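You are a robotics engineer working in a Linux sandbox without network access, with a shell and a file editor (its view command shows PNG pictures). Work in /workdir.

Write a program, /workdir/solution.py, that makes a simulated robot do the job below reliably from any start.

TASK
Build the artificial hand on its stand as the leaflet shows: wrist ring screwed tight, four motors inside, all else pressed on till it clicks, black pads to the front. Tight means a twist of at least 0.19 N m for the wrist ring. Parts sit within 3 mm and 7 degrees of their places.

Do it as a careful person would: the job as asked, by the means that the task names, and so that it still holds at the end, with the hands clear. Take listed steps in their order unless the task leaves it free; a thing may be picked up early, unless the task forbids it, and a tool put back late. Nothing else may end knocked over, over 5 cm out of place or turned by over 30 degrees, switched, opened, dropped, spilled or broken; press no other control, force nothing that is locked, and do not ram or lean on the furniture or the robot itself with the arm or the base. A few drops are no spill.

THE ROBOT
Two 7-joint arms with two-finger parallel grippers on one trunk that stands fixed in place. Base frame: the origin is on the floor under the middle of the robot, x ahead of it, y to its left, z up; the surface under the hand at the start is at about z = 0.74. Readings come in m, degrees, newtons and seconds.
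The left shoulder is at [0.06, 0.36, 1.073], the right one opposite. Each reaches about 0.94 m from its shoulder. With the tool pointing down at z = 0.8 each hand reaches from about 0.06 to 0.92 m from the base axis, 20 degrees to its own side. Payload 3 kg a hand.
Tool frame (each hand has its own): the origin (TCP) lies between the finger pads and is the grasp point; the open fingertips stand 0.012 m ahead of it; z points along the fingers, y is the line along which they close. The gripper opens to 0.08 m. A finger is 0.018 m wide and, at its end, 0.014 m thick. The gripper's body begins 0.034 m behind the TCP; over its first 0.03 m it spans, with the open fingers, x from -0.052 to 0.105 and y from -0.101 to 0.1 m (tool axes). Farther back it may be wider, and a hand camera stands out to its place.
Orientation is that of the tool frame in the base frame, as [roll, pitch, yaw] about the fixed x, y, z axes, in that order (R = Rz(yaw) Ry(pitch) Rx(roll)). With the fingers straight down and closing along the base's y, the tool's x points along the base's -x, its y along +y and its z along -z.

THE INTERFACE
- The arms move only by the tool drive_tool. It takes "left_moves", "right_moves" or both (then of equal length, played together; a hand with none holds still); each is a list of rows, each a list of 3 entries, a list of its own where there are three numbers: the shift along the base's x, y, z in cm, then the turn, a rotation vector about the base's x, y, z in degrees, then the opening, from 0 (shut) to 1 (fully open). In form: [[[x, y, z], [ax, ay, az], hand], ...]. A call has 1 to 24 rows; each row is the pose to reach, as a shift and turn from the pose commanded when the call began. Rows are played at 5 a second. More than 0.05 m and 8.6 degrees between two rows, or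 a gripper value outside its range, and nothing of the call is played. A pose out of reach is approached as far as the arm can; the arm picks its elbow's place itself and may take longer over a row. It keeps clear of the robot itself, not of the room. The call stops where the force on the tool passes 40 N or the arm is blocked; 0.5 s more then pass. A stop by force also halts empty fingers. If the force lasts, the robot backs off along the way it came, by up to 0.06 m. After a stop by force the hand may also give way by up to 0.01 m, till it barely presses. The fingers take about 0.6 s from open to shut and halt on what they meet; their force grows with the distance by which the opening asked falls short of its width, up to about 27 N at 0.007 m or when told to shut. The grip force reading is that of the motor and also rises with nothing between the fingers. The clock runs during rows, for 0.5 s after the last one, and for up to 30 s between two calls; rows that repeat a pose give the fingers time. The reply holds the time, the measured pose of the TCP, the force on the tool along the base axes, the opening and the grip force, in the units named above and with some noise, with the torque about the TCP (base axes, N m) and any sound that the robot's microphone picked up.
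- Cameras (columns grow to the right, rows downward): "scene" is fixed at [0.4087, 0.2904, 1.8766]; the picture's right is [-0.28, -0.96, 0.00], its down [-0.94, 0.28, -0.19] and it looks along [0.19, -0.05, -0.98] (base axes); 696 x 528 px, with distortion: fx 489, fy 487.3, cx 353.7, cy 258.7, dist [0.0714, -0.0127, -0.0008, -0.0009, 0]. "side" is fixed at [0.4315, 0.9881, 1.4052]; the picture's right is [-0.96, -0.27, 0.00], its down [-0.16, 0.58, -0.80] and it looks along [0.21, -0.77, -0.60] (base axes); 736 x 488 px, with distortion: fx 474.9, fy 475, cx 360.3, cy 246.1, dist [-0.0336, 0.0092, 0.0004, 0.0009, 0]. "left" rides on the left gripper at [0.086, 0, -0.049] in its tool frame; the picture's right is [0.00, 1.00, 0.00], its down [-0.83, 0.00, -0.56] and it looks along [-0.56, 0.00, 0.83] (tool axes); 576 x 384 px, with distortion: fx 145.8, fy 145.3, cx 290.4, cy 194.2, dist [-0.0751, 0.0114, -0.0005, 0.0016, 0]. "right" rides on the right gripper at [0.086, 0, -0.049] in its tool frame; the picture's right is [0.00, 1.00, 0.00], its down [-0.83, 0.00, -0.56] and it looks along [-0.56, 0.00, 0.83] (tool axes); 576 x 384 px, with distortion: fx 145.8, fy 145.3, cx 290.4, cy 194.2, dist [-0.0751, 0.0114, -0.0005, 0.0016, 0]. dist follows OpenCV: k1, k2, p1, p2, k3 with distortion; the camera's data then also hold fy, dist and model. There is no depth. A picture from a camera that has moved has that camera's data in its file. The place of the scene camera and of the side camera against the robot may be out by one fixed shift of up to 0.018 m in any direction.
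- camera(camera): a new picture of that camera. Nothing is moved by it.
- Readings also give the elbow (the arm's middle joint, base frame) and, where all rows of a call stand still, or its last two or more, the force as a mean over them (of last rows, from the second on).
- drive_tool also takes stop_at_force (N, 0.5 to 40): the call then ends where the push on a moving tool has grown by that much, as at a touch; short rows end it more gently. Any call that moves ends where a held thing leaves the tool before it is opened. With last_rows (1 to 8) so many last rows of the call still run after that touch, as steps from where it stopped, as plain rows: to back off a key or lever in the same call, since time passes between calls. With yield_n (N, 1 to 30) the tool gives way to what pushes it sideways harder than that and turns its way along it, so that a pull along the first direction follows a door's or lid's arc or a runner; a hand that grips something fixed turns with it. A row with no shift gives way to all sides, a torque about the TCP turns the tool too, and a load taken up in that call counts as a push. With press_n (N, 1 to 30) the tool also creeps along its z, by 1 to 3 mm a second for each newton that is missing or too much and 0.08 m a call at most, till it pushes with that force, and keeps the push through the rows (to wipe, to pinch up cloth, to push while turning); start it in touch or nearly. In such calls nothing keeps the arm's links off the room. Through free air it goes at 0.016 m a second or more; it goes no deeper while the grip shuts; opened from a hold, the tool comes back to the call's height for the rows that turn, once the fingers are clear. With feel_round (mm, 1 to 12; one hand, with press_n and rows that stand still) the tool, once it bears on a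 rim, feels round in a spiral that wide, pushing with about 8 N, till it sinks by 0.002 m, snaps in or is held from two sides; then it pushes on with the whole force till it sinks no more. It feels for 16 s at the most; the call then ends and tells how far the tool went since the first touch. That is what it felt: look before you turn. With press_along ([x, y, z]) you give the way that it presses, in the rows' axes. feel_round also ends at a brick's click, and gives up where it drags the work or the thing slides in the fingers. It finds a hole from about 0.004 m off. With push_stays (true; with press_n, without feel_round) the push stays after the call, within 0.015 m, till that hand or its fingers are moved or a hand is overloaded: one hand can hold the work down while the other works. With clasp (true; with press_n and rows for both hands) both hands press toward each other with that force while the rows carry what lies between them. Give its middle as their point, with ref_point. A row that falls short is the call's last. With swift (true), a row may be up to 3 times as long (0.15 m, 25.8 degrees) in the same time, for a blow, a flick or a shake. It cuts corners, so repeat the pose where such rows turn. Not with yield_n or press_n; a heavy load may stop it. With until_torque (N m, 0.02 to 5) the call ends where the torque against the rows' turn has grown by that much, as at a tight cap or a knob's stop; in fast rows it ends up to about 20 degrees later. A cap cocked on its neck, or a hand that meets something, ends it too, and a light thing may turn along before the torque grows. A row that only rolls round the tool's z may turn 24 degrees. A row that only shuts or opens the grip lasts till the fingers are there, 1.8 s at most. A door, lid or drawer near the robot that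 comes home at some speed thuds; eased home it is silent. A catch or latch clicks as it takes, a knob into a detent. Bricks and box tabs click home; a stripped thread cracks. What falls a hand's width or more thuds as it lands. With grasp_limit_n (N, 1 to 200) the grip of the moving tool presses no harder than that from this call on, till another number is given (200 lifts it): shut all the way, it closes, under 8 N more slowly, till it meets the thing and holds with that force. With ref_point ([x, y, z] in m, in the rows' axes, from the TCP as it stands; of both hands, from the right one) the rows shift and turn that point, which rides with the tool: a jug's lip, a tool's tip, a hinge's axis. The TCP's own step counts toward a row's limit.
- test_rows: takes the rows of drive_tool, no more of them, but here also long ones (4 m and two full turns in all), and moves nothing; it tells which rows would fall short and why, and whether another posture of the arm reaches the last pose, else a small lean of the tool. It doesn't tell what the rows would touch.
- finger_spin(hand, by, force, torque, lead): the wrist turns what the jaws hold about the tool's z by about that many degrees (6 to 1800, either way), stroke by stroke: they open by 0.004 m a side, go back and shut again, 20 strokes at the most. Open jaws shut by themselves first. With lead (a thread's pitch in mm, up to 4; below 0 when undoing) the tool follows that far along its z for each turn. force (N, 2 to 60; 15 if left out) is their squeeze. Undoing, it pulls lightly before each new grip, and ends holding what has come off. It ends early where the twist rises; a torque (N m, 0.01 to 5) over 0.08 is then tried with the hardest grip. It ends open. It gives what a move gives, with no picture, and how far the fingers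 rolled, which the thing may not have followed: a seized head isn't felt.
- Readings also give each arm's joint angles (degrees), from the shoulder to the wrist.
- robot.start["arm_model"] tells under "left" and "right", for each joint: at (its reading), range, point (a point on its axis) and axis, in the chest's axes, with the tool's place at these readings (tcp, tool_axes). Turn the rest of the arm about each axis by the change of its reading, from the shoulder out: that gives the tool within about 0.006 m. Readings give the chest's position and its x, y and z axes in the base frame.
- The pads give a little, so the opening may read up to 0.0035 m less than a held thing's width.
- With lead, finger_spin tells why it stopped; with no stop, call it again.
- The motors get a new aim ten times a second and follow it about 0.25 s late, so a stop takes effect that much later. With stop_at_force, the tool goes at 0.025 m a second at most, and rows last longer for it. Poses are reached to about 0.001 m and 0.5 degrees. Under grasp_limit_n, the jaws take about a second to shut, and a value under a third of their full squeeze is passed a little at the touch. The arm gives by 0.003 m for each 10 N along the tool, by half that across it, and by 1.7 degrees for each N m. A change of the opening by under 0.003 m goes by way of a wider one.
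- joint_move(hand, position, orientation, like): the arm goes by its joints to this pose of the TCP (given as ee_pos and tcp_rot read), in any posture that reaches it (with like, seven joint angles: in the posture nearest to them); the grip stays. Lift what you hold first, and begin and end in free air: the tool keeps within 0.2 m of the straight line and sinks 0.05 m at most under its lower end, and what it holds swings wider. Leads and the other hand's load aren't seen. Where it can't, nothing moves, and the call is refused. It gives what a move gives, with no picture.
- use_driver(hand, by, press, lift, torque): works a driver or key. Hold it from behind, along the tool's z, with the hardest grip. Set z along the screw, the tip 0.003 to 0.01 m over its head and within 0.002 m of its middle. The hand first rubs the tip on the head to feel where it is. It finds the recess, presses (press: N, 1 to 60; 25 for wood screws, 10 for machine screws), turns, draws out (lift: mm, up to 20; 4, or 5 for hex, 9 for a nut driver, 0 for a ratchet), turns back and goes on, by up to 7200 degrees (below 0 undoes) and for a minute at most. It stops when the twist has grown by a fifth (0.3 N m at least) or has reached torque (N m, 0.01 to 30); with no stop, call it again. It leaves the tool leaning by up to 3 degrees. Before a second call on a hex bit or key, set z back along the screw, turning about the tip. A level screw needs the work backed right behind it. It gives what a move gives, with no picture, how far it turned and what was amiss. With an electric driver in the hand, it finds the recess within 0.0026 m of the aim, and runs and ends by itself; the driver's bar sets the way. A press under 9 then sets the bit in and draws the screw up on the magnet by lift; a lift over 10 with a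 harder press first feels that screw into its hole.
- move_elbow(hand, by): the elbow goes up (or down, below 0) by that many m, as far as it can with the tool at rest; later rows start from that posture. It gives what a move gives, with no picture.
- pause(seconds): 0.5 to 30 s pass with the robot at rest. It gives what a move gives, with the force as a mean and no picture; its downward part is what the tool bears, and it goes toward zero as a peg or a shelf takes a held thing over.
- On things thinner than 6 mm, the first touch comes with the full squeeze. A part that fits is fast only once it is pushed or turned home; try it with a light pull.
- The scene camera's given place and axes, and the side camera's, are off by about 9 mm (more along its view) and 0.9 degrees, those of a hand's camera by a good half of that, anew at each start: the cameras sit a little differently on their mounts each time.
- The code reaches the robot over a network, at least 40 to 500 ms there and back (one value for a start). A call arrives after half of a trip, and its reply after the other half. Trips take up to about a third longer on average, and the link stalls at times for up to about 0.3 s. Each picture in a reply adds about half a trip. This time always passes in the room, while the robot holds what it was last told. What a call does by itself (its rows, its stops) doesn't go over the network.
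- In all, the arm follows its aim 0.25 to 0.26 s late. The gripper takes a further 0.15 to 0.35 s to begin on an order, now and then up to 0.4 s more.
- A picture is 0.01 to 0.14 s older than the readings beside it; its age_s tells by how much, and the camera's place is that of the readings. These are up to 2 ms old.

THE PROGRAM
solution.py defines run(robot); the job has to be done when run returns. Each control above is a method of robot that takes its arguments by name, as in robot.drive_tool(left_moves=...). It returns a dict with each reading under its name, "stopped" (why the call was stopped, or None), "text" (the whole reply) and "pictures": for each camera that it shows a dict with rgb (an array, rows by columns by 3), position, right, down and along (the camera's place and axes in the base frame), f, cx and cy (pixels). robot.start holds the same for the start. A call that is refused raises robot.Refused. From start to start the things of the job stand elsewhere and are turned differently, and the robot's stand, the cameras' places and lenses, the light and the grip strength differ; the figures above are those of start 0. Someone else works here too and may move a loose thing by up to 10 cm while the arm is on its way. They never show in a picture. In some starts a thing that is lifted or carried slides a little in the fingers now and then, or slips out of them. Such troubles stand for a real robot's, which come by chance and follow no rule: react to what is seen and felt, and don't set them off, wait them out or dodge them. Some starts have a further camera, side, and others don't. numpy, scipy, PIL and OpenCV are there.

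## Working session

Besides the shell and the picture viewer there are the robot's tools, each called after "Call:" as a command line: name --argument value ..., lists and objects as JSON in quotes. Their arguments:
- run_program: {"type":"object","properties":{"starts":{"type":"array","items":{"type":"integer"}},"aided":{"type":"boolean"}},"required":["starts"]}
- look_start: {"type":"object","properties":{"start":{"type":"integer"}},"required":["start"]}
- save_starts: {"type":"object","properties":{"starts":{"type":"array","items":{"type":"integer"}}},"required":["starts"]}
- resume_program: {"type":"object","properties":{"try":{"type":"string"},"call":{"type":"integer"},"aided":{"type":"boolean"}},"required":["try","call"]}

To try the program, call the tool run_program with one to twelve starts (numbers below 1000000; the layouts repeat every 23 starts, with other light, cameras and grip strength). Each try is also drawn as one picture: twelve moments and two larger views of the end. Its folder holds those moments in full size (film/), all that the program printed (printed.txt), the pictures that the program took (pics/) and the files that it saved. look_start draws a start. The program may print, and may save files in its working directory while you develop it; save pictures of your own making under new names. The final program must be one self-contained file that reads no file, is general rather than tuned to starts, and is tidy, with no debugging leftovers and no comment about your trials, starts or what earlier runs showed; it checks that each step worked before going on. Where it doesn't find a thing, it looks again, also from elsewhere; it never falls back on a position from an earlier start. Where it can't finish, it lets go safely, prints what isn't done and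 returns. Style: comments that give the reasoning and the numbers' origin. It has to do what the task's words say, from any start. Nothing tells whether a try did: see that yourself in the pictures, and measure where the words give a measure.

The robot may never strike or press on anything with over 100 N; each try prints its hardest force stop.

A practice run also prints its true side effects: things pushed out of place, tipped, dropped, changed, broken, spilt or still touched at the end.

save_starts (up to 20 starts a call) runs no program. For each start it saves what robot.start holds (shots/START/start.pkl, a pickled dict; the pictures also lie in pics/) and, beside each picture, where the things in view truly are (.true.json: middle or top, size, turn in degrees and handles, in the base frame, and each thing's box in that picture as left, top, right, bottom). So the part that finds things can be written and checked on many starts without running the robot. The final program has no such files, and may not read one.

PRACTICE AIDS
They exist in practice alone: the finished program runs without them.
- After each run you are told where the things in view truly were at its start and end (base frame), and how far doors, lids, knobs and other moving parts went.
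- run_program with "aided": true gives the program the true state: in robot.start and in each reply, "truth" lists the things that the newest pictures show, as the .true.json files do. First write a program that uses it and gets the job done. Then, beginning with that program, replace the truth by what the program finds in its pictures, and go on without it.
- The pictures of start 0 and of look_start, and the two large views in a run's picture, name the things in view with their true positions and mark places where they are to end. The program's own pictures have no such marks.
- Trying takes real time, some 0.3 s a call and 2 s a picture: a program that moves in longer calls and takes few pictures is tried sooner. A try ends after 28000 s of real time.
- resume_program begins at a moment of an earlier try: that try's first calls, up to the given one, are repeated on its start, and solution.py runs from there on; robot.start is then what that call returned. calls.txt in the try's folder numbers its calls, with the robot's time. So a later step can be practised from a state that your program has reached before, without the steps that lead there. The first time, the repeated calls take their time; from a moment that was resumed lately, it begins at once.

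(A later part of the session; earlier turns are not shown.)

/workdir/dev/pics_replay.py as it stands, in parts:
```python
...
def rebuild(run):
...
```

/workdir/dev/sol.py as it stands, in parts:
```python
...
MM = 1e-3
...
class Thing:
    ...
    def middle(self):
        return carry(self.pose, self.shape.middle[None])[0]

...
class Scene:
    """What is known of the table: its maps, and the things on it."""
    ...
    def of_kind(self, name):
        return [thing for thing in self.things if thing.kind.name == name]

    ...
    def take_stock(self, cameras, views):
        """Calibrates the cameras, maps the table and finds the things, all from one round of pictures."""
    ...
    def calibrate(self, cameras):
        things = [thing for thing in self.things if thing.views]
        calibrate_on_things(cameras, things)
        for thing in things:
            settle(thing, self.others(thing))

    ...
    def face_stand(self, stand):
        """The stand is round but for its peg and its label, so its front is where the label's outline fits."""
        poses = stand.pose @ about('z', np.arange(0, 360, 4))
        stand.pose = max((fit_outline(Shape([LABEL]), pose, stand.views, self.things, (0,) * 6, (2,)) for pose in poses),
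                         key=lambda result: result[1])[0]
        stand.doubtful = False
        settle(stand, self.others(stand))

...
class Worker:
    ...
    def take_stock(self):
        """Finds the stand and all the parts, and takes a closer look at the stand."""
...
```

```bash
cd /workdir/dev; cat > s129a.py <<'E'
from pics_replay import *
cams,V=rebuild('/workdir/runs/054_start129')
ks=sorted(V); sc=Scene()
sc.take_stock(list(cams.values()),[V[k] for k in ks[:23]])
stand,=sc.of_kind('stand'); stand.views+=[V[k] for k in ks[23:27]]; sc.face_stand(stand); sc.calibrate(list(cams.values()))
print([(x.kind.name,x.middle.round(3)) for x in sc.things])
leaf=sc.things[0]
pickle.dump(dict(err={s:c.error for s,c in cams.items()},col={s:c.table_colour for s,c in cams.items()},maps=(sc.beyond,sc.top,sc.floor),leaf=(leaf.shape.corners/MM,leaf.pose),
    things=[(x.kind.name,x.pose) for x in sc.things if x.kind.name!='leaflet']),open('s129.pkl','wb'))
E
OMP_NUM_THREADS=1 python s129a.py; sed -n 160,183p ../src/30_shapes.py; sed -n 1,110p ../src/20_arm.py; grep -n -A6 "def tool_pose" ../src/*.py; cat resume.py
```

```text
[('leaflet', array([1.063, 0.238, 0.89 ])), ('stand', array([0.76 , 0.11 , 0.777])), ('palm', array([0.842, 0.158, 0.777])), ('knuckle bar', array([0.59 , 0.045, 0.758])), ('wrist ring', array([0.722, 0.274, 0.75 ])), ('battery', array([ 0.848, -0.305,  0.763])), ('thumb link', array([0.605, 0.127, 0.762])), ('thumb tip', array([ 0.711, -0.299,  0.758])), ('motor', array([0.741, 0.574, 0.757])), ('motor', array([0.855, 0.469, 0.759])), ('motor', array([0.876, 0.428, 0.759])), ('motor', array([0.835, 0.511, 0.759])), ('finger link', array([0.635, 0.183, 0.765])), ('finger link', array([0.664, 0.629, 0.765])), ('fingertip', array([ 0.554, -0.143,  0.762])),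 ('fingertip', array([ 0.803, -0.103,  0.762])), ('fingertip', array([0.672, 0.061, 0.762])), ('finger link', array([0.673, 0.131, 0.765])), ('finger link', array([0.549, 0.298, 0.765])), ('fingertip', array([ 0.542, -0.044,  0.762]))]
    for side in (-1, 1):
        inner = opening / MM / 2
        pieces += [('robot', block(-9, 12, 9, 7, y=side * (inner + 7))),
                   ('robot', rect(-9, 9.5, 7, y=side * (inner + 9)) + block(-34, -20, 10.5, 8, y=side * (inner + 20)))]
    return pieces


# The rest of the hand in the tool frame, measured with the other hand's camera.
HAND_PIECES = [
    ('robot', rect(-34, 19, 101, 10) + rect(-98, 31, 104, 15) + rect(-107, 31, 80, 15)),  # body
    ('robot', block(-82, -45, 11, 16, x=-41)),  # plug
    ('robot', rod(-175, -105, 46, sides=16)), ('robot', block(-160, -115, 25, 30, 10, y=-62))]  # wrist
CAMERA_PIECES = [('robot', rect(-48, 3, 14, x=94) + rect(-68, 18, 14, x=93) + rect(-84, 3, 14, x=90)),
                 ('robot', block(-100, -84, 3, 10, x=32) + block(-80, -64, 3, 10, x=80))]

FINGERS = Shape(finger_pieces(2 * MM)).wire(5 * MM)
BODY = np.vstack([Shape(HAND_PIECES[:2] + CAMERA_PIECES).wire(8 * MM), Shape(HAND_PIECES[2:]).wire(20 * MM),
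                  [(x * MM, y * MM, -34 * MM) for x in (-2, 6, 14, 22) for y in range(-96, 97, 8)]])  # and its face
BODY_SKIN = np.vstack([BODY, Shape(HAND_PIECES + CAMERA_PIECES).skin(8 * MM)[0]])


def finger_points(openings):
    """Points of both fingers, for one opening or for many."""
    return FINGERS + (np.asarray(openings)[..., None, None] / 2 - MM) * np.sign(FINGERS * [0, 1, 0])
# ------------------------------------------------------------------------------------------
# The arms
# ------------------------------------------------------------------------------------------

WIDEST = 0.08  # opening of the gripper


class Trouble(Exception):
    """A step didn't go as meant. The job looks again and tries once more."""


class Link:
    """Passes calls to the robot, and keeps the newest readings and all that was heard."""

    def __init__(self, robot):
        self.robot = robot
        self.readings = robot.start
        self.sounds = []  # a part snaps as it clicks in, and pops as it comes loose
        self.hands_at_pop = None

    def call(self, name, **arguments):
        try:
            reply = getattr(self.robot, name)(**arguments)
        except self.robot.Refused as refusal:
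            raise Trouble(f'{name} was refused: {refusal}')
        if 'left_ee_pos' in reply:
            self.readings = reply
        if 'passed its limit' in (reply.get('stopped') or ''):
            print(f'At {reply["time"]} s: {reply["stopped"]}')
        sounds = re.findall('snap|pop', reply.get('heard') or '')
        if 'pop' in sounds:
            self.hands_at_pop = np.array([self.readings['left_ee_pos'], self.readings['right_ee_pos']])
        self.sounds += sounds
        return reply


def flipped(joints):
    """Whether the forearm has rolled over, with the hand bent the other way; then the wrist's joints soon run out."""
    return np.abs(joints[..., 4]) > np.radians(np.where(joints[..., 5] < 0, 90, 125))


class Arm:
    """One arm: its readings, its kinematics and its moves."""

    def __init__(self, link, side):
        self.link, self.side = link, side
        start = link.robot.start
        model = start['arm_model'][side]
        chest = frame(square_up(np.array(start['chest axes']).T), start['chest position'])
        self.zero = np.radians(model['at'])
        self.limits = np.radians(model['range'])
        self.points = carry(chest, np.array(model['point']))
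        self.axes = unit(np.array(model['axis']) @ chest[:3, :3].T)
        self.tool = chest @ frame(square_up(np.array(model['tool_axes']).T), model['tcp'])
        self.shoulder = self.points[0]
        self.opening = WIDEST  # what the fingers were last told

    def read(self, name):
        return self.link.readings[f'{self.side}_{name}']

    @property
    def pose(self):
        return frame(Rotation.from_euler('xyz', self.read('tcp_rot'), degrees=True).as_matrix(), self.read('ee_pos'))

    @property
    def joints(self):
        return np.radians(self.read('joint angles'))

    @property
    def width(self):
        return self.read('width')

    @property
    def push(self):
        """The force with which the hand bears down."""
        return self.link.readings.get(f'{self.side}_mean force', self.read('ft_force'))[2]

    @property
    def wound(self):
        """Whether the shoulder or the wrist has flipped, the elbow has drifted aside, or another joint is at its end."""
        return (flipped(self.joints) or (np.abs(self.joints[[0, 2]]) > np.radians([95, 38])).any()
                or np.delete(np.abs(self.limits - self.joints[:, None]), 3, 0).min() < np.radians(2))

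    def chain(self, joints):
        """For each row of joint angles: the tool's pose, and a point and the axis of every joint."""
        pose, points, axes = frame(place=np.zeros((len(joints), 3))), [], []
        for i in range(7):
            points.append(carry(pose, self.points[i:i + 1])[:, 0])
            axes.append(pose[:, :3, :3] @ self.axes[i])
            turn = rotation((joints[:, i] - self.zero[i])[:, None] * self.axes[i])
            pose = pose @ frame(turn, self.points[i] - turn @ self.points[i])
        return pose @ self.tool, np.stack(points, 1), np.stack(axes, 1)

    def stretch(self, goals):
        """Distance from the shoulder to the wrist, which is 0.719 m with the elbow at its stop.

        By the arm model the wrist lies 0.207 m behind the TCP and 0.088 m off the tool's axis.
        """
        span = goals[..., :3, 3] - 0.207 * goals[..., :3, 2] - self.shoulder
        along = (span * goals[..., :3, 2]).sum(-1)
        return np.hypot(along, np.sqrt(np.maximum((span ** 2).sum(-1) - along ** 2, 0)) - 0.088)

    def correction(self, joints, goals, free=np.ones(7)):
        """The least change of the free joints that leads towards tool poses, and how far off these are.

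        A turn counts as the way that it makes on a lever of 0.3 m.
        """
        pose, points, axes = self.chain(joints)
        turn = rotation_vector(goals[:, :3, :3] @ np.swapaxes(pose[:, :3, :3], 1, 2))
        error = np.concatenate([(goals - pose)[:, :3, 3], 0.3 * turn], 1)
../src/10_geometry.py:80:def tool_pose(place, heading, tilt=0):
../src/10_geometry.py-81-    """Tool pointing down; its camera looks towards `heading`, and `tilt` leans the fingers that way."""
../src/10_geometry.py-82-    return shift(*place) @ about('z', heading) @ about('y', -tilt) @ DOWN
../src/10_geometry.py-83-
../src/10_geometry.py-84-
../src/10_geometry.py-85-def lean_of(tools):
../src/10_geometry.py-86-    """Degrees from straight down."""
"python resume.py tag:call[:steps] ... -> solution.py that goes on from those moments (dev only)"
import sys,re,base64,zlib,subprocess
from run import *
ST={}
for a in sys.argv[1:]:
    tag,n,*more=a.split(':'); n=int(n); R=Run(tag); c=[x for x in R.S if x['n']<=n][-1]; sc=R.scene(n)
    last=[l for l in open(R.path+'/trace.txt') if ('MOVE' in l or 'STAGE' in l) and int(l.split()[0])<=n][-1]
    m=np.array(re.search(r'\[(.*?)\]',last).group(1).split(),float); side={'l':'left','r':'right'}[last.split()[3]]
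    k=min(range(len(c['things'])),key=lambda i:np.linalg.norm(sc.things[i+1].middle-m))
    st={x:y for x,y in R.L[0][2].items() if x in('arm_model','chest axes','chest position')}
    st['pictures']={h:{**{x:R.L[0][2]['pictures'][h][x] for x in('f','fy','cx','cy','dist')},'shape':R.L[0][2]['pictures'][h]['rgb'].shape} for h in('left','right')}
    L=lambda x:np.asarray(x).tolist()
    t=[r for _,_,r in R.L[:n+1] if 'left_ee_pos' in r][-1]['time']
    ST[round(t,1)]=dict(start=st,err=L(c['err']),col=L(c['col']),mounts=[L(x.mount) for x in R.cams.values()],things=[(a,L(b),d) for a,b,d in c['things']],leaf=[L(x) for x in c['leaf']],maps=[L(x) for x in R.S[0]['maps']],k=k,side=side,steps=int(more[0]) if more else 1)
    print(tag,n,t,last[:100])
open('res_state.py','w').write('import base64,zlib\n_RS=pickle.loads(zlib.decompress(base64.b64decode(%r)))\n'%base64.b64encode(zlib.compress(pickle.dumps(ST)))+'''
_init=Job.__init__
def _resumed(s,robot):
    c=s._c=_RS[min(_RS,key=lambda t:abs(t-robot.start['time']))]; A=np.array
    st={**robot.start,**c['start']}; st['pictures']={h:{**p,'rgb':np.zeros(p['shape'])} for h,p in st['pictures'].items()}; robot.start=st
    _init(s,robot); sc=s.scene
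    for cam,e,col,m in zip(s.cameras.values(),c['err'],c['col'],c['mounts']): cam.error=A(e); cam.table_colour=A(col); cam.mounts=[A(m)]*20
    sc.things=[Thing(Kind('leaflet',Shape([('any',c['leaf'][0])]),rests=np.eye(4)[None]),A(c['leaf'][1]))]
    for name,P,b in c['things']: t=Thing(KINDS[name],A(P)); t.built=b; sc.things.append(t)
    sc.beyond,sc.top,sc.floor=A(c['maps'][0]),A(c['maps'][1]),A(c['maps'][2],np.float32)
    _S['r']=robot.start
def _run(s):
    c=s._c; sc=s.scene; stand,=sc.of_kind('stand'); _state(s,'stock'); s.origin,sc.handled=stand.pose@PALM_ON_STAND,True
    shoulder=min((arm.shoulder for arm in s.arms),key=lambda p:np.linalg.norm(p-stand.middle))
    s.steps=leaflet_steps(range(4)[::-1 if (stand.middle-shoulder)@stand.pose[:3,0]>0 else 1]); s.done=sum(t.built for t in sc.things)
    arm,=[a for a in s.arms if a.side==c['side']]; s.out=[arm]; s.planner.working=arm; arm.opening=0
    t=sc.things.pop(c['k']+1); way=(arm.pose-t.pose)[:2,3]; s.lost=[np.r_[arm.pose[:2,3]-unit(way)*min(np.linalg.norm(way),0.12),TABLE+0.02]]
    sc.suspected=[Thing(t.kind,raised(s.origin@s.steps[s.done].place,h)) for h in(0,0.008,0.018)]; s.find_lost()
    for step in s.steps[s.done:s.done+c['steps']]: s.carry_out(step); s.done+=1
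Job.__init__=_resumed; Job.run=_run
''')
subprocess.run(['python','build.py','res_state.py'])
```

```bash
cd /workdir; cmp solution.py solution_v9_final.py && echo same; diff -rq src src_v9 && echo srcsame; wc -l solution.py; ls dev | head -100; nproc
```

```text
same
srcsame
2551 solution.py
T53.pkl
__pycache__
bench.py
build.py
cache
cache_old
cal.pkl
cal.py
calls.py
col.pkl
cont.py
cov.log
cov.py
data.py
det.log
det.py
det2.log
det2.py
det2_old.log
dragtest.py
dropper.py
drops.py
e.py
e1.py
ed.py
elbowtest.py
endcrop.py
ex.py
fail.pkl
fails.txt
far.py
fit2.py
fitall.py
fitshape.py
geo.py
held.pkl
held.py
k1.log
k2.log
k3.log
k4.log
kA.log
kB.log
kin.py
kin2.py
lib.py
load.py
models.py
mon.log
pics_replay.py
rec.py
replay.py
res_state.py
resume.py
resume_pop.py
rows.py
run.py
s118.pkl
s118.py
s118b.py
s118c.py
s129.pkl
s129a.py
sheet.py
show.py
slides.py
slips.log
sol.py
survey.py
t.py
t1.py
t2.py
t3.py
t4.py
tr.sh
turns.py
x0left.npy
x0right.npy
x3left.npy
x3right.npy
2
```

```bash
cd /workdir; cat src/60_planning.py
```

```text
# ------------------------------------------------------------------------------------------
# Planning. Everything is treated as solid down to the table, so that where the hand fits, it
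# can also come and go straight from above.
# ------------------------------------------------------------------------------------------

# Margins in mm round the fingers and round the rest of the hand, and what it costs to have no more.
GRADES = ((1, 1, 5), (2, 2, 2), (4, 4, 0.7), (4, 12, 0))
FULL_STRETCH = 0.716
STEEPEST = 61  # the tool's lean, beyond which the wrist comes near the table
HEADROOM = 15 * MM  # over what the hand passes; a part may slide down a little on the way
BACK = shift(0, 0, -0.045)  # along the tool's axis, far enough to get the fingers out from under a part's overhang
NEIGHBOURHOOD = 0.16  # the gripper's body is 0.2 m wide; a part farther off than this isn't in its way
NO_WAY_ON = 40  # the cost of setting a part down where its next move can't start from
# Where no square grip is to be had, the hand comes askew, and the closing fingers turn and tip the part into line.
SKEWS = list(itertools.product((0, -15, 15, -30, 30, -40, 40), (0, -8, 8, -14, 14, -24, 24, -36, 36)))[1:]
FINGERTIP_TURNS = np.array([tool_pose((0, 0, 0), heading, tilt) @ about('z', roll) for heading in range(0, 360, 20)
                            for tilt in (0, 20, 32, 45, 55, -25, -45, -58) for roll in ((0, -13, 13) if tilt else (0,))])


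def askew(tools, turn, tip):
    """Tool poses turned about the vertical and tipped about their own x, both through the TCP."""
    return frame((about('z', turn) @ tools @ about('x', tip))[..., :3, :3], tools[..., :3, 3])


class Room:
    """The heights of all that the hand must keep clear of."""

    def __init__(self, floor, things):
        self.things, self.maps = things, {0: height_map(floor, things)}

    def widened(self, margin):
        """The map with everything wider by `margin` mm; squares and crosses by turns come close to a disc."""
        known = max(key for key in self.maps if key <= margin)
        heights = self.maps[known]
        for step in range(known, margin):
            heights = cv2.dilate(heights, cv2.getStructuringElement((cv2.MORPH_RECT, cv2.MORPH_CROSS)[step % 2], (3, 3)))
        self.maps[margin] = heights
        return heights

    def coarse(self):
        """Maps in cells of 8 mm with everything wider by 60 mm, and by 92 mm."""
        return [cv2.dilate(self.widened(12)[::8, ::8].copy(), cv2.getStructuringElement(cv2.MORPH_ELLIPSE, (size, size)))
                for size in (13, 21)]

    def built(self):
        return Room(FLAT, [thing for thing in self.things if thing.built])

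    def lift(self, tools, points, margin):
        """By how much each tool pose is too low for points that ride with it."""
        points = carry(tools.astype(np.float32), points.astype(np.float32))
        return (look_up(self.widened(margin), points) - points[..., 2]).max(-1)

    def shortfall(self, tools):
        """By how much each tool pose must be raised for the open hand to hover there."""
        return np.maximum(self.lift(tools, np.vstack([BODY, finger_points(WIDEST)]), 12) + HEADROOM, 0)

    def bumps(self, thing, poses):
        """Whether a part would run into something in other poses. What it seems to touch already doesn't count."""
        lifts = self.lift(np.concatenate([thing.pose[None], poses]), thing.kind.skin[0], 1)
        return lifts[1:] > max(lifts[0], 0) + 2 * MM

    def forearm_lift(self, arm, joints):
        """By how much the forearm and the wrist, 60 mm in radius, are too low: as they are, and if the elbow drifts aside."""
        _, points, axes = arm.chain(joints)
        spine = points[:, 3, None] + np.linspace(0.3, 1, 7)[:, None] * (points[:, 5] - points[:, 3])[:, None]
        spine = np.concatenate([spine, points[:, 6, None], points[:, 5, None] + [[-0.04], [0.04]] * axes[:, 5, None]], 1)
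        return [(look_up(chart, spine) + 0.06 - spine[..., 2]).max(1) for chart in self.coarse]

    def rate(self, tools, widths, spans):
        """The cost of gripping or letting go at each tool pose (endless: no room), and how wide to open."""
        costs, openings, alive = np.full(len(tools), np.inf), np.zeros(len(tools)), np.arange(len(tools))
        for fingers, body, cost in GRADES:
            # Fingers that lean sideways need more room to come down past the part.
            opening = np.minimum(spans + 2 * (fingers + 2) * MM + 0.05 * np.abs(tools[:, 2, 1]), WIDEST)
            for gap in (opening, widths):
                alive = alive[self.lift(tools[alive], finger_points(gap[alive]), fingers) < -2 * MM]
            alive = alive[self.lift(tools[alive], BODY, body) < -(2 + body / 2) * MM]
            costs[alive], openings[alive] = cost, opening[alive]
        # Brushing past a built part with a few newtons is enough to unlatch it.
        alive = np.isfinite(costs)
        costs[alive] += 4 * (self.built.lift(tools[alive], BODY, 10) > 0)
        return costs, openings

    def admits(self, tools, openings):
        """Whether the open hand can come straight down to each tool pose."""
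        return np.maximum(self.lift(tools, finger_points(openings), 2), self.lift(tools, BODY, 2)) < 0

    def reach_costs(self, arm, tools, rise=0.045):
        """The cost for an arm to work at each tool pose; it must also be able to rise from there."""
        costs = np.full(len(tools), np.inf)
        stretch = np.maximum(arm.stretch(tools), arm.stretch(raised(tools, rise)) - 1 * MM)
        near = np.flatnonzero(stretch < FULL_STRETCH)
        if len(near):
            joints, reached = arm.solve(tools[near])
            lift, lift_aside = self.forearm_lift(arm, joints)
            reached &= lift < 0
            roll = (joints[:, 6] - arm.limits[6].mean()) / np.ptp(arm.limits[6]) * 2
            cost = (np.maximum(stretch[near] - 0.69, 0) / 0.02) ** 2 + 0.3 * roll ** 2 + 2 * roll ** 12
            cost += 2 * (joints[:, 1] < np.radians(8))  # with the upper arm upright, the shoulder may flip over
            cost += np.clip(lift_aside / 0.015, 0, 3)
            costs[near[reached]] = cost[reached]
        return costs

    def route(self, arm, goal, opening, load=None, drop=0):
        """Tool poses that lead straight up, and those that lead on over everything to a goal.

        On the second leg the fingers go to `opening`; at its end the arm must be able to sink by `drop`.
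        `load` are points of the part in the hand. It is carried low and over the table, so that it comes
        to no harm if it slips out.
        """
        start, turn, routes = arm.pose, arm.turn_to(goal), []
        points = np.vstack([BODY, *finger_points(np.linspace(arm.width, opening, 3))] if load is None
                           else [BODY, finger_points(arm.width), load])
        # The way bows towards the robot, round what is tall or far. A leaning tool may have to be
        # righted on the way, to keep the wrist from flipping.
        for bow, erect in itertools.product((0, 0.07, 0.14, 0.21), {False, max(lean_of(start), lean_of(goal)) > 15}):
            count = len(blend(start, goal, turn, count=int((distance(start, goal) + 2.5 * bow) / 0.035) + 1, erect=erect))
            fine = np.concatenate([start[None], blend(start, goal, turn, count=4 * count, erect=erect)])
            nearest_x = min(start[0, 3], goal[0, 3], 0.55 if load is None else 0.58)
            fine[:, 0, 3] = np.maximum(fine[:, 0, 3] - bow * np.sin(np.linspace(0, np.pi, len(fine))), nearest_x)
            if load is not None:
                fine[:, 2, 3] = min(start[2, 3], goal[2, 3])
            elif distance(start, goal) > 0.06:  # over any loose part, also one that was moved unseen
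                fine[:, 2, 3] = np.maximum(fine[:, 2, 3], TABLE + 0.095)
            needed = fine[:, 2, 3] + np.maximum(self.lift(fine, points, 12) + HEADROOM, 0)
            rows, heights = fine[::4], ndimage.maximum_filter1d(needed, 7)[::4]
            heights[[0, -1]] = np.maximum(heights[[0, -1]], [start[2, 3], goal[2, 3]])
            apart = np.abs(np.arange(count + 1) - np.arange(count + 1)[:, None])
            for _ in range(2):
                heights = np.minimum(np.maximum.accumulate(heights), np.maximum.accumulate(heights[::-1])[::-1])
                rows[:, 2, 3] = heights = (heights - 0.025 * apart).max(1)
                joints, misses = arm.track(np.concatenate([rows, [raised(goal, -drop)]]))
                lifts = self.forearm_lift(arm, joints)[0]
                heights = heights + np.maximum(lifts[:-1], 0)
                if lifts[:-1].max() < 0:
                    break
            flips = flipped(joints).any() and not flipped(arm.joints)
            if misses[2:].max() < 10 * MM and max(lifts[2:]) < 20 * MM:
                routes.append((count + 200 * rows[:, 2, 3].max() + 100 * flips, rows))
                if not flips and rows[:, 2, 3].max() < max(start[2, 3], goal[2, 3]) + 0.06:
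                    break
        if not routes:
            raise Trouble(f'the {arm.side} arm has no way there')
        rows = min(routes, key=lambda route: route[0])[1]
        # The arm lags behind its aim and would cut the corners, so it is given a row's rest at both.
        up = [blend(start, rows[0], step=0.025), rows[:1]] if distance(start, rows[0]) > 4 * MM else [rows[:0]]
        down = [rows[-1:], blend(rows[-1], goal, step=0.025)] if distance(rows[-1], goal) > 1 * MM else []
        return np.concatenate(up), np.concatenate([rows[1:]] + down)


class Underpass(Room):
    """The room with the built hand as a ceiling, under which the fingers can reach in from the side."""

    def __init__(self, floor, things):
        over = [thing for thing in things if thing.built and thing.kind.name != 'wrist ring']
        super().__init__(floor, [thing for thing in things if thing not in over])
        self.ceiling = cv2.erode(height_map(FLAT + 1, over, -1), cv2.getStructuringElement(cv2.MORPH_ELLIPSE, (9, 9)))

    def fits_under(self, tools, opening):
        """Whether the hand stays 4 mm clear of the ceiling at each tool pose."""
        points = carry(tools.astype(np.float32), np.vstack([BODY_SKIN, finger_points(opening)]).astype(np.float32))
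        return (points[..., 2] < look_up(self.ceiling, points) - 4 * MM).all(-1)


@functools.cache
def landings(kind):
    """The poses in which a part may be set down, the best first.

    With each come the turns that it needs from there to stand, and the cost of each grip on the bare
    table. Where the hand can't tip it all the way, it is let go leaning, and drops onto its foot.
    """
    leans, grips, bare = np.array([12, -12, 24, -24]), kind.grips, Room(FLAT, [])
    poses = np.concatenate([kind.rests, about('x', leans) @ kind.rests[0], about('y', leans) @ kind.rests[0]])
    poses[:, 2, 3] -= carry(poses, kind.shape.corners)[..., 2].min(1)
    turns = np.r_[0, np.full(len(kind.rests) - 1, 9), np.tile(np.abs(leans) / 30, 2)]
    tools = raised(poses, TABLE)[:, None] @ grips.poses
    costs = np.where(lean_of(tools) < STEEPEST, (lean_of(tools) / 35) ** 2, np.inf)
    for row, poses_of_tool in zip(costs, tools):
        near = np.isfinite(row)
        row[near] += bare.rate(poses_of_tool[near], grips.widths[near], grips.spans[near])[0]
    linked = np.isfinite(costs[:, None] + costs).any(-1)
    for _ in kind.rests:
        turns = np.minimum(turns, np.where(linked, turns + 1, 9).min(1))
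    return [(poses[k], turns[k], costs[k]) for k in np.argsort(turns, kind='stable')]


class Move:
    """A part's way from where it is to a goal, in one hand."""

    def __init__(self, thing, arm, grip, twin, goal, openings, cost):
        self.thing, self.arm, self.grip, self.twin, self.goal, self.cost = thing, arm, grip, twin, goal, cost
        self.pick_opening, self.put_opening = openings
        grips = thing.kind.grips
        self.width, self.span = grips.widths[grip], grips.spans[grip]
        self.gripped = self.held = inverse(grips.poses[grip])  # the part in the tool frame, at first and now
        self.skew, self.dangling = (0, 0), False
        # A built part must not be pulled at; nor must a ring that has dropped over the post, and may have caught the thread.
        self.attached = thing.built or (thing.kind.name == 'wrist ring' and thing.upright and goal[2, 3] > TABLE + 0.03
                                        and distance(thing.pose, goal) < 0.017)

    @property
    def pick(self):
        return askew(self.thing.pose @ self.twin @ self.thing.kind.grips.poses[self.grip], *self.skew)

    @property
    def put(self):
        return self.goal @ inverse(self.held)


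class Shove:
    """A push with the fingertips, from one tool pose to another: against a part's side, or `dragging` it by its top.

    `out` is the level way from these poses to where the hand can come down and rise.
    """

    def __init__(self, thing, arm, start, end, cost, opening=0, out=np.zeros(3), dragging=False):
        self.thing, self.arm, self.start, self.end, self.cost = thing, arm, start, end, cost
        self.opening, self.out, self.dragging = opening, out, dragging


def cheapest(moves, limit=np.inf):
    return min((move for move in moves if move and move.cost < limit), key=lambda move: move.cost, default=None)


class Planner:
    def __init__(self, scene, arms):
        self.scene, self.arms = scene, arms
        self.working = None  # the arm that is out over the table
        self.shunned = []  # spots where setting a part down went wrong
        self.failures = []  # arms and tool poses with which something went wrong in this step

    def room(self, *left_out):
        return Room(self.scene.floor, [thing for thing in self.scene.things if thing not in left_out])

    def airspace(self):
        """The room for passing over the table, where what is only suspected counts too."""
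        return Room(self.scene.floor, self.scene.things + self.scene.suspected)

    def work_costs(self, room, tools, rise=0.045):
        """For each arm, the cost of working at tool poses. What is like a failed attempt comes last."""
        costs = np.array([room.reach_costs(arm, tools, rise) + (lean_of(tools) / 35) ** 2 for arm in self.arms])
        alike = np.zeros(costs.shape)
        for arm, tool in self.failures * bool(len(tools)):
            alike[self.arms.index(arm)] += (distance(tools, tool) < 0.03) & (angle_between(tools, tool) < 25)
        return costs + 4 * alike ** 2

    def rate(self, room, kind, poses, wanted=True, steepest=STEEPEST, skew=(0, 0), rise=0.045):
        """Costs by arm, pose of the part and grip, and the openings that go with them."""
        tools, slant = askew(poses[:, None] @ kind.grips.poses, *skew), np.radians(np.hypot(*skew))
        spans = kind.grips.spans / np.cos(slant) + 0.02 * np.tan(slant)  # what is between the fingers is 20 mm deep
        near = np.any([arm.stretch(tools) < FULL_STRETCH for arm in self.arms], 0)
< truncated lines 254-262 >
...sts of picking a thing up. Where the fingers can't come down past it, they must slide in from behind."""
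        poses, grips, itself = thing.pose @ thing.kind.twins, thing.kind.grips.poses, Room(FLAT, [thing])
        costs, openings = self.rate(room, thing.kind, poses, wanted, skew=skew)
        twin, grip = np.nonzero(np.isfinite(costs).any(0))
        tools = askew(poses[twin] @ grips[grip], *skew)
        clash = ~itself.admits(tools, openings[twin, grip])
        if not any(skew):
            costs[:, twin[clash], grip[clash]] += 3
            clash[clash] = ~self.way_behind(thing, room, tools[clash], openings[twin, grip][clash])
        else:  # the part needs room to swing, and the higher finger must not slip over its top
            clash |= room.bumps(thing, shift(0, 0, 8 * MM) @ tools @ inverse(grips[grip]))
            clash |= tools[:, 2, 3] + thing.kind.grips.widths[grip] / 2 * np.abs(tools[:, 2, 1]) > thing.top - 4 * MM
        costs[:, twin[clash], grip[clash]] = np.inf
        return costs, openings

    def way_behind(self, thing, room, tools, openings):
        """Whether the hand can come down behind each tool pose and slide in from there."""
        free = [room.admits(tools @ shift(*share * BACK[:3, 3]), openings) for share in (0.33, 0.67, 1)]
        return np.all(free, 0) & Room(FLAT, [thing]).admits(tools @ BACK, openings)

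    def entry(self, thing, tool, opening):
        """The tool pose, in the frame of a gripping one, that the open hand comes straight down to, and rises from."""
        tools, openings = tool[None], np.array([opening])
        if Room(FLAT, [thing]).admits(tools, openings) or not self.way_behind(thing, self.room(thing), tools, openings):
            return np.eye(4)
        return BACK

    def fits(self, kind, place, room):
        """Costs of putting a part into its place, over those next to it.

        The ring is spun about the tool's axis; for the others, 30 degrees of lean still press well.
        """
        rise = max(room.lift(place[None], kind.shape.corners, 12)[0] + HEADROOM, 0.045)
        costs, openings = self.rate(room, kind, place @ kind.twins, steepest=1 if kind.name == 'wrist ring' else 31, rise=rise)
        twin, grip = np.nonzero(np.isfinite(costs).any(0) & kind.latches)
        tools = place @ kind.twins[twin] @ kind.grips.poses[grip]
        # The part may sit 3 mm deeper between the fingers than planned, and they must not land before it clicks.
        lifts = [room.lift(tools, finger_points(gap), 1) for gap in (openings[twin, grip], kind.grips.widths[grip])]
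        costs[:, twin, grip] += np.maximum(*lifts) > -5 * MM
        return costs, openings

    def join(self, thing, picks, puts, goals):
        """The cheapest move out of ways to pick a thing up and ways to put it down; None if there is none."""
        change = np.array([0.5 * (arm is not self.working) for arm in self.arms])
        totals = picks[0].min(1) + puts[0].min(1) + thing.kind.grips.costs + change[:, None]
        arm, grip = np.unravel_index(totals.argmin(), totals.shape)
        if np.isinf(totals[arm, grip]):
            return None
        twin, goal = picks[0][arm, :, grip].argmin(), puts[0][arm, :, grip].argmin()
        return Move(thing, self.arms[arm], grip, thing.kind.twins[twin], goals[goal],
                    (picks[1][twin, grip], puts[1][goal, grip]), totals[arm, grip])

    def direct(self, thing, place):
        room = self.room(thing)
        fits = self.fits(thing.kind, place, room)
        return self.join(thing, self.picks(thing, room, np.isfinite(fits[0]).any((0, 1))), fits, place @ thing.kind.twins)

    def spots(self, thing, room, place, avoided):
        """Free places for a part, well inside the table and clear of the growing hand; the handiest first."""
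        cells = grid(10 * CELL, TABLE).reshape(-1, 3)
        space = look_up(room_around(room.widened(0)[::2, ::2] < TABLE + MM), cells) - thing.shape.radius / 1.3
        to_place = np.linalg.norm((cells - place[:3, 3])[:, :2], axis=1)
        costs = to_place + 0.3 * np.linalg.norm((cells - thing.middle)[:, :2], axis=1) + 4 * np.maximum(0.05 - space, 0)
        costs[(space < 0.012) | (to_place < 0.13) | (look_up(room_around(self.scene.top), cells) < 0.05)] = np.inf
        costs[np.min([arm.stretch(frame(DOWN[:3, :3], cells)) for arm in self.arms], 0) > FULL_STRETCH] = np.inf
        for spot in self.shunned:
            costs += 0.3 * (np.linalg.norm((cells - spot)[:, :2], axis=1) < 0.06)
        for point in avoided:
            costs[np.linalg.norm((cells - point)[:, :2], axis=1) < NEIGHBOURHOOD] = np.inf
        while np.isfinite(costs.min()):
            spot = cells[costs.argmin()]
            costs[np.linalg.norm(cells - spot, axis=1) < 0.035] = np.inf
            yield spot

    def staging(self, thing, place, later, avoided=(), picks=None):
        """A move that sets a part down where it can go to its place from, or can at least be stood up.

        `later` are the things that will be in the way when its turn comes, `avoided` points to keep away from.
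        """
        kind, room, then = thing.kind, self.room(thing), Room(self.scene.floor, later)
        picks = picks or self.picks(thing, room)
        fits, best = self.fits(kind, place, then)[0].min(1), None
        for rest, turns, rest_costs in landings(kind):
            # Of the grips that suit both the part as it is and this way of resting, the best few for each arm.
            costs = picks[0].min(1) + kind.grips.costs + rest_costs
            wanted = (np.isfinite(costs) & (costs <= np.sort(costs)[:, 11:12])).any(0)
            if turns < 1:
                settled, ways_on = kind.rests[0], fits
            else:
                settled, ways_on = rest, np.min([[costs + 5 * fewer] for _, fewer, costs in landings(kind) if fewer < turns], 0)
            good = 0
            for spot in itertools.islice(self.spots(thing, room, place, avoided), 40 * wanted.any()):
                turned = shift(*spot) @ ANY_TURN
                puts = self.rate(room, kind, turned @ rest, wanted)
                if np.isinf(picks[0].min(1) + puts[0].min(1)).all():
                    continue
                onward = self.rate(then, kind, turned @ settled, np.isfinite(ways_on).any(0))[0]
                onward = np.minimum((onward + (ways_on + kind.grips.costs)[:, None]).min((0, 2)), NO_WAY_ON)
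                if kind.twins is ANY_TURN and turns < 1:
                    onward[:] = onward.min()
                move = self.join(thing, picks, (puts[0] + onward[:, None] + 5 * turns, puts[1]), turned @ rest)
                best = move if best is None or move.cost < best.cost - 0.3 else best
                good += move.cost < NO_WAY_ON
                if good == 4:
                    break
            if best and (good or turns < 1):
                break
        return best

    def skewed_staging(self, thing, place, later, avoided=()):
        """The same with the hand askew, by as little as leaves it a fair margin. Tipping a part is riskier than turning it."""
        room, moves = self.room(thing), []
        for turn, tip in SKEWS:
            picks = self.picks(thing, room, skew=(turn, tip))
            moves.append(((picks[0].min(1) + thing.kind.grips.costs).min() + np.hypot(turn / 3, tip) / 6, picks, (turn, tip)))
        for cost, picks, skew in sorted(moves, key=lambda move: move[0]):
            move = self.staging(thing, place, later, avoided, picks) if np.isfinite(cost) else None
            if move:
                move.skew = skew
                return move
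        return None

    def roll(self, thing):
        """For a part that no grip suits as it lies: the fingertips bear on its top and draw it over towards its foot."""
        if max(landings(thing.kind), key=lambda landing: (landing[0] @ thing.kind.twins)[:, 2, :3].dot(thing.pose[2, :3]).max())[1] < 9:
            return None
        way = unit(np.cross(thing.pose[:3, 0], [0, 0, 1]))
        way *= -np.sign(way @ thing.pose[:3, 2])
        corners, stroke = carry(thing.pose, thing.shape.corners), 0.7 * (thing.top - thing.foot) * way  # turns it by 40 degrees
        return self.drag(thing, self.room(thing), corners[corners[:, 2] > thing.top - 1.5 * MM].mean(0), stroke)

    def drag(self, thing, room, point, stroke, surcharge=0):
        """A stroke with the fingertips bearing on a point of a part's top; None if the hand has no room for it."""
        starts = frame(FINGERTIP_TURNS[:, :3, :3], point)
        tips = carry(FINGERTIP_TURNS, finger_points(0))
        starts[:, :3, 3] -= [points[points[:, 2] < points[:, 2].min() + MM].mean(0) for points in tips]
        ends = shift(*stroke) @ starts
        costs = np.maximum(*(self.work_costs(room, tools) + room.rate(raised(tools, -3 * MM), *np.zeros((2, len(tools))))[0]
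                             for tools in (starts, ends)))
        arm, k = np.unravel_index(costs.argmin(), costs.shape)
        return cheapest([Shove(thing, self.arms[arm], starts[k], ends[k], costs[arm, k] + surcharge, dragging=True)])

    def shove(self, thing, place):
        """For a part that can't be gripped: a push towards a free spot, or to where it can be; None if there is none.

        Under the built hand only one finger of the open hand reaches it, with the camera passing beside the palm.
        """
        room, itself, under = self.room(thing), Room(FLAT, [thing]), Underpass(self.scene.floor, self.scene.others(thing))
        spot, inside = next(self.spots(thing, room, place, ()), place[:3, 3]), room_around(self.scene.top)
        length, options, drags = np.clip(thing.shape.radius, 0.03, 0.045), [], []
        for way in about('z', np.arange(0, 360, 20))[:, :3, 0]:
            stages = frame(place=np.linspace(0.2, 1, 5)[:, None] * length * way) @ thing.pose
            moved = Thing(thing.kind, stages[-1])
            if under.bumps(thing, stages).any() or look_up(inside, moved.middle) < 0.05:
                continue
            prospect = min(self.picks(moved, room)[0].min(), 15) - 4 * way @ unit(spot - thing.middle)
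            # Dragging needs less reach than pushing, but is less sure: the part may roll or swing round.
            drags.append(self.drag(thing, room, np.r_[thing.middle[:2], thing.top], length * way, prospect + 5))
            for opening, side in ((0, 0), (WIDEST, 1), (WIDEST, -1)):
                paths, overlaps = self.strokes(thing, under, itself, length * way, opening, side)
                costs = np.maximum(self.work_costs(room, paths[:, 0]), self.work_costs(room, paths[:, -1]))
                costs += 0.02 / overlaps + prospect + abs(side)
                options += [(costs[arm, k], self.arms[arm], paths[k], opening) for arm, k in np.argwhere(np.isfinite(costs))]
        for cost, arm, path, opening in sorted(options, key=lambda option: option[0]):
            hand = np.vstack([BODY, finger_points(opening)])
            for out in np.arange(0, 0.1, 0.012)[:, None] * unit(-path[0, :3, 2] * [1, 1, 0]):
                tools = shift(*out) @ path
                if max(under.lift(tools, hand, 2).max(), itself.lift(tools[0], hand, 1)) > 0 or not under.fits_under(tools, opening).all():
                    break
                if room.admits(raised(tools, -2 * MM), opening).all() and room.lift(tools, BODY, 4).max() < 0:
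                    if np.isfinite(room.reach_costs(arm, tools[[0, -1]])).all():
                        return cheapest(drags + [Shove(thing, arm, path[0], path[-1], cost, opening, out)])
                    break
        return cheapest(drags)

    def strokes(self, thing, under, itself, stroke, opening, side):
        """Paths of the tool on which the fingertip on one `side`, or both, push a part; and how far down its side they reach.

        The fingertip starts 8 mm behind the part, as low as it may go all the way.
        """
        way, fingers, turns = unit(stroke), finger_points(opening), FINGERTIP_TURNS
        turns = turns[np.any([arm.stretch(shift(*thing.middle) @ turns) < FULL_STRETCH + 0.04 for arm in self.arms], 0)]
        tips = carry(turns, fingers[(fingers[:, 2] > -9 * MM) & (side * fingers[:, 1] >= 0)])
        lowest = tips[..., 2] < tips[..., 2].min(1, keepdims=True) + 8 * MM
        centres = (tips * lowest[..., None]).sum(1) / lowest.sum(1, keepdims=True)
        rear = ((carry(thing.pose, thing.shape.corners) - thing.middle) @ way).min() - 8 * MM
        places = thing.middle - centres + way * (rear - ((tips - centres[:, None]) @ way).max(1, keepdims=True))
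        paths = frame(place=np.linspace(0, 1, 6)[:, None] * (stroke + 8 * MM * way)) @ frame(turns[:, :3, :3], places)[:, None]
        lifts = np.max([under.lift(paths, fingers, 2).max(1) + 3 * MM, under.lift(paths, BODY, 4).max(1) + 5 * MM,
                        itself.lift(paths[:, 0], fingers, 2), itself.lift(paths, BODY, 2).max(1)], 0)
        paths[..., 2, 3] += lifts[:, None]
        overlaps = thing.top - paths[:, 0, 2, 3] - tips[..., 2].min(1)
        good = overlaps > 5 * MM
        good[good] = under.fits_under(paths[good], opening).all(1)
        return paths[good], overlaps[good]

    def viewpoints(self, point, count, back, height):
        """Arms and tool poses from which the hand cameras see a point from different sides.

        The camera is `back` from it and `height` above it, or as near to that as the room and the arms allow.
        """
        room, views, camera = self.airspace(), [], np.array([0.086, 0, -0.049])
        headings, tilts, farther = np.array(list(itertools.product(range(0, 360, 20), (0, 20, 35), (0, 0.03, 0.06, 0.12)))).T
        tools = np.array([tool_pose(point + [0, 0, height], heading, tilt) for heading, tilt in zip(headings, tilts)])
        tools[:, :3, 3] -= tools[:, :3, :3] @ camera + (back + farther)[:, None] * about('z', headings)[:, :3, 0]
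        tools[:, 2, 3] += room.shortfall(tools)
        probes = point + 0.02 * about('z', np.arange(0, 360, 45))[:, :3, 0]
        eyes, built = carry(tools, camera[None])[:, 0], [thing for thing in self.scene.things if thing.built]
        hidden = [np.any([thing.hides(eye, probes) for thing in built + [Thing(OPEN_HAND, tool)]], 0).mean()
                  for eye, tool in zip(eyes, tools)]
        costs = 50 * np.linalg.norm(eyes - point, axis=1) + 8 * np.array(hidden)
        costs = np.array([costs + room.reach_costs(arm, tools) + (arm is not self.working) for arm in self.arms])
        for _ in range(count):
            arm, k = np.unravel_index(costs.argmin(), costs.shape)
            if np.isfinite(costs[arm, k]):
                views.append((self.arms[arm] is not self.working, self.arms[arm].solve(tools[k:k + 1])[0][0, 6], self.arms[arm], tools[k]))
                costs += 8 * np.maximum(1 - np.abs(wrap(headings - headings[k])) * count / 360, 0)
                costs[:, headings == headings[k]] = np.inf
        return [view[2:] for view in sorted(views, key=lambda view: view[:2])]
```

```bash
cd /workdir/dev; cat s118.py; echo ------; cat s129a.py; echo ------; cat pics_replay.py; echo -----; cat resume.py; ls -d ../runs/* | tail -8
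```

```text
from pics_replay import *
cams,V=rebuild('/workdir/runs/053_start118'); S=pickle.load(open('s118.pkl','rb'))
for s,c in cams.items(): c.error=S['err'][s]; c.table_colour=S['col'][s]
def scene():
    sc=Scene(); sc.beyond,sc.top,sc.floor=S['maps']; sc.handled=True
    stand=Thing(KINDS['stand'],shift(0.76,0.16,TABLE)@about('z',-90)); sc.things=[stand]; o=stand.pose@PALM_ON_STAND
    for st in leaflet_steps(range(4)):
        if st.kind.name=='thumb tip': break
        sc.things.append(Thing(st.kind,o@st.place,built=True))
    sc.things+=[Thing(KINDS[n],P) for n,P in S['things'] if n in('finger link','fingertip')]
    return sc
def desc(t): return f'mid {(t.middle*1e3).round(0)} down {(-t.pose[2,:3]).round(2)} foot {(t.foot-TABLE)*1e3:.1f} zaxis-heading {np.degrees(np.arctan2(t.pose[1,2],t.pose[0,2])):.0f}'
SETS=[(335,337,339,342),(348,350,352,356),(415,417,419,421),(431,433,435,437),(440,442,444,431,433,435,437),(518,520,523,506,511,513,515),(595,597,599,601),(607,609,611,613)]
if __name__=='__main__':
    rows=[]
    for ks in SETS:
        sc=scene(); t0=time.time(); sc.search([V[k] for k in ks])
        for t in sc.of_kind('thumb tip'):
            ev=sc.evidence([V[k] for k in ks],t); g=Guess(t.kind,t.pose,ev,sc.others(t))
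            print(ks,desc(t),'doubt',t.doubtful,'merit %.3f sup %.2f'%(g.merit(),g.support),'%.0fs'%(time.time()-t0),flush=True)
            rows.append(np.hstack([overlay(V[k],[(t.shape,t.pose)]) for k in ks[:4]]))
    rows+=[rows[0]*0]*(len(rows)%2)
    Image.fromarray(np.vstack([np.hstack(rows[i:i+2]) for i in range(0,len(rows),2)])).save('/workdir/v/o118.png')
------
from pics_replay import *
cams,V=rebuild('/workdir/runs/054_start129')
ks=sorted(V); sc=Scene()
sc.take_stock(list(cams.values()),[V[k] for k in ks[:23]])
stand,=sc.of_kind('stand'); stand.views+=[V[k] for k in ks[23:27]]; sc.face_stand(stand); sc.calibrate(list(cams.values()))
print([(x.kind.name,x.middle.round(3)) for x in sc.things])
leaf=sc.things[0]
pickle.dump(dict(err={s:c.error for s,c in cams.items()},col={s:c.table_colour for s,c in cams.items()},maps=(sc.beyond,sc.top,sc.floor),leaf=(leaf.shape.corners/MM,leaf.pose),
    things=[(x.kind.name,x.pose) for x in sc.things if x.kind.name!='leaflet']),open('s129.pkl','wb'))
------
"views rebuilt from a final run's saved pictures"
from data import *
import json, types
from PIL import Image
def load(f):
    j=json.load(open(f[:-4]+'.json')); j['rgb']=np.array(Image.open(f).convert('RGB')); return j
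def rebuild(run):
    start={'pictures':{s:load(f'{run}/pics/000_{s}.png') for s in('left','right')}}
    mount=frame(square_up(np.array([[0,1,0],[-0.829,0,-0.559],[-0.559,0,0.829]]).T),[0.086,0,-0.049])
    cams={}
    for s in start['pictures']:
        arm=types.SimpleNamespace(side=s,width=0.08,link=types.SimpleNamespace(robot=types.SimpleNamespace(start=start)))
        cams[s]=Camera(arm); cams[s].mounts.append(mount)
    V={}
    for f in sorted(glob.glob(run+'/pics/*left.png')+glob.glob(run+'/pics/*right.png')):
        n=int(f.split('/')[-1][:3]); s=f[:-4].split('_')[-1]
        if n: V[n]=View(cams[s],load(f))
    return cams,V
if __name__=='__main__':
    cams,V=rebuild('/workdir/runs/053_start118')
    ks=sorted(V); sc=Scene(); t=time.time()
    sc.take_stock(list(cams.values()),[V[k] for k in ks[:23]])
    print(time.time()-t,ks[:30],[(x.kind.name,x.middle.round(3)) for x in sc.things])
    pickle.dump(dict(err={s:c.error for s,c in cams.items()},col={s:c.table_colour for s,c in cams.items()},maps=(sc.beyond,sc.top,sc.floor),
        things=[(x.kind.name,x.pose) for x in sc.things if x.kind.name!='leaflet']),open('s118.pkl','wb'))
    for name in('thumb tip','fingertip','thumb link','finger link'):
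        print(name,np.round(-KINDS[name].rests[:,2,:3],2).tolist())
-----
"python resume.py tag:call[:steps] ... -> solution.py that goes on from those moments (dev only)"
import sys,re,base64,zlib,subprocess
from run import *
ST={}
for a in sys.argv[1:]:
    tag,n,*more=a.split(':'); n=int(n); R=Run(tag); c=[x for x in R.S if x['n']<=n][-1]; sc=R.scene(n)
    last=[l for l in open(R.path+'/trace.txt') if ('MOVE' in l or 'STAGE' in l) and int(l.split()[0])<=n][-1]
    m=np.array(re.search(r'\[(.*?)\]',last).group(1).split(),float); side={'l':'left','r':'right'}[last.split()[3]]
    k=min(range(len(c['things'])),key=lambda i:np.linalg.norm(sc.things[i+1].middle-m))
    st={x:y for x,y in R.L[0][2].items() if x in('arm_model','chest axes','chest position')}
    st['pictures']={h:{**{x:R.L[0][2]['pictures'][h][x] for x in('f','fy','cx','cy','dist')},'shape':R.L[0][2]['pictures'][h]['rgb'].shape} for h in('left','right')}
    L=lambda x:np.asarray(x).tolist()
    t=[r for _,_,r in R.L[:n+1] if 'left_ee_pos' in r][-1]['time']
    ST[round(t,1)]=dict(start=st,err=L(c['err']),col=L(c['col']),mounts=[L(x.mount) for x in R.cams.values()],things=[(a,L(b),d) for a,b,d in c['things']],leaf=[L(x) for x in c['leaf']],maps=[L(x) for x in R.S[0]['maps']],k=k,side=side,steps=int(more[0]) if more else 1)
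    print(tag,n,t,last[:100])
open('res_state.py','w').write('import base64,zlib\n_RS=pickle.loads(zlib.decompress(base64.b64decode(%r)))\n'%base64.b64encode(zlib.compress(pickle.dumps(ST)))+'''
_init=Job.__init__
def _resumed(s,robot):
    c=s._c=_RS[min(_RS,key=lambda t:abs(t-robot.start['time']))]; A=np.array
    st={**robot.start,**c['start']}; st['pictures']={h:{**p,'rgb':np.zeros(p['shape'])} for h,p in st['pictures'].items()}; robot.start=st
    _init(s,robot); sc=s.scene
    for cam,e,col,m in zip(s.cameras.values(),c['err'],c['col'],c['mounts']): cam.error=A(e); cam.table_colour=A(col); cam.mounts=[A(m)]*20
    sc.things=[Thing(Kind('leaflet',Shape([('any',c['leaf'][0])]),rests=np.eye(4)[None]),A(c['leaf'][1]))]
    for name,P,b in c['things']: t=Thing(KINDS[name],A(P)); t.built=b; sc.things.append(t)
    sc.beyond,sc.top,sc.floor=A(c['maps'][0]),A(c['maps'][1]),A(c['maps'][2],np.float32)
    _S['r']=robot.start
def _run(s):
    c=s._c; sc=s.scene; stand,=sc.of_kind('stand'); _state(s,'stock'); s.origin,sc.handled=stand.pose@PALM_ON_STAND,True
    shoulder=min((arm.shoulder for arm in s.arms),key=lambda p:np.linalg.norm(p-stand.middle))
    s.steps=leaflet_steps(range(4)[::-1 if (stand.middle-shoulder)@stand.pose[:3,0]>0 else 1]); s.done=sum(t.built for t in sc.things)
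    arm,=[a for a in s.arms if a.side==c['side']]; s.out=[arm]; s.planner.working=arm; arm.opening=0
    t=sc.things.pop(c['k']+1); way=(arm.pose-t.pose)[:2,3]; s.lost=[np.r_[arm.pose[:2,3]-unit(way)*min(np.linalg.norm(way),0.12),TABLE+0.02]]
    sc.suspected=[Thing(t.kind,raised(s.origin@s.steps[s.done].place,h)) for h in(0,0.008,0.018)]; s.find_lost()
    for step in s.steps[s.done:s.done+c['steps']]: s.carry_out(step); s.done+=1
Job.__init__=_resumed; Job.run=_run
''')
subprocess.run(['python','build.py','res_state.py'])
../runs/053_start122
../runs/053_start123
../runs/054_start124
../runs/054_start125
../runs/054_start126
../runs/054_start127
../runs/054_start128
../runs/054_start129
```

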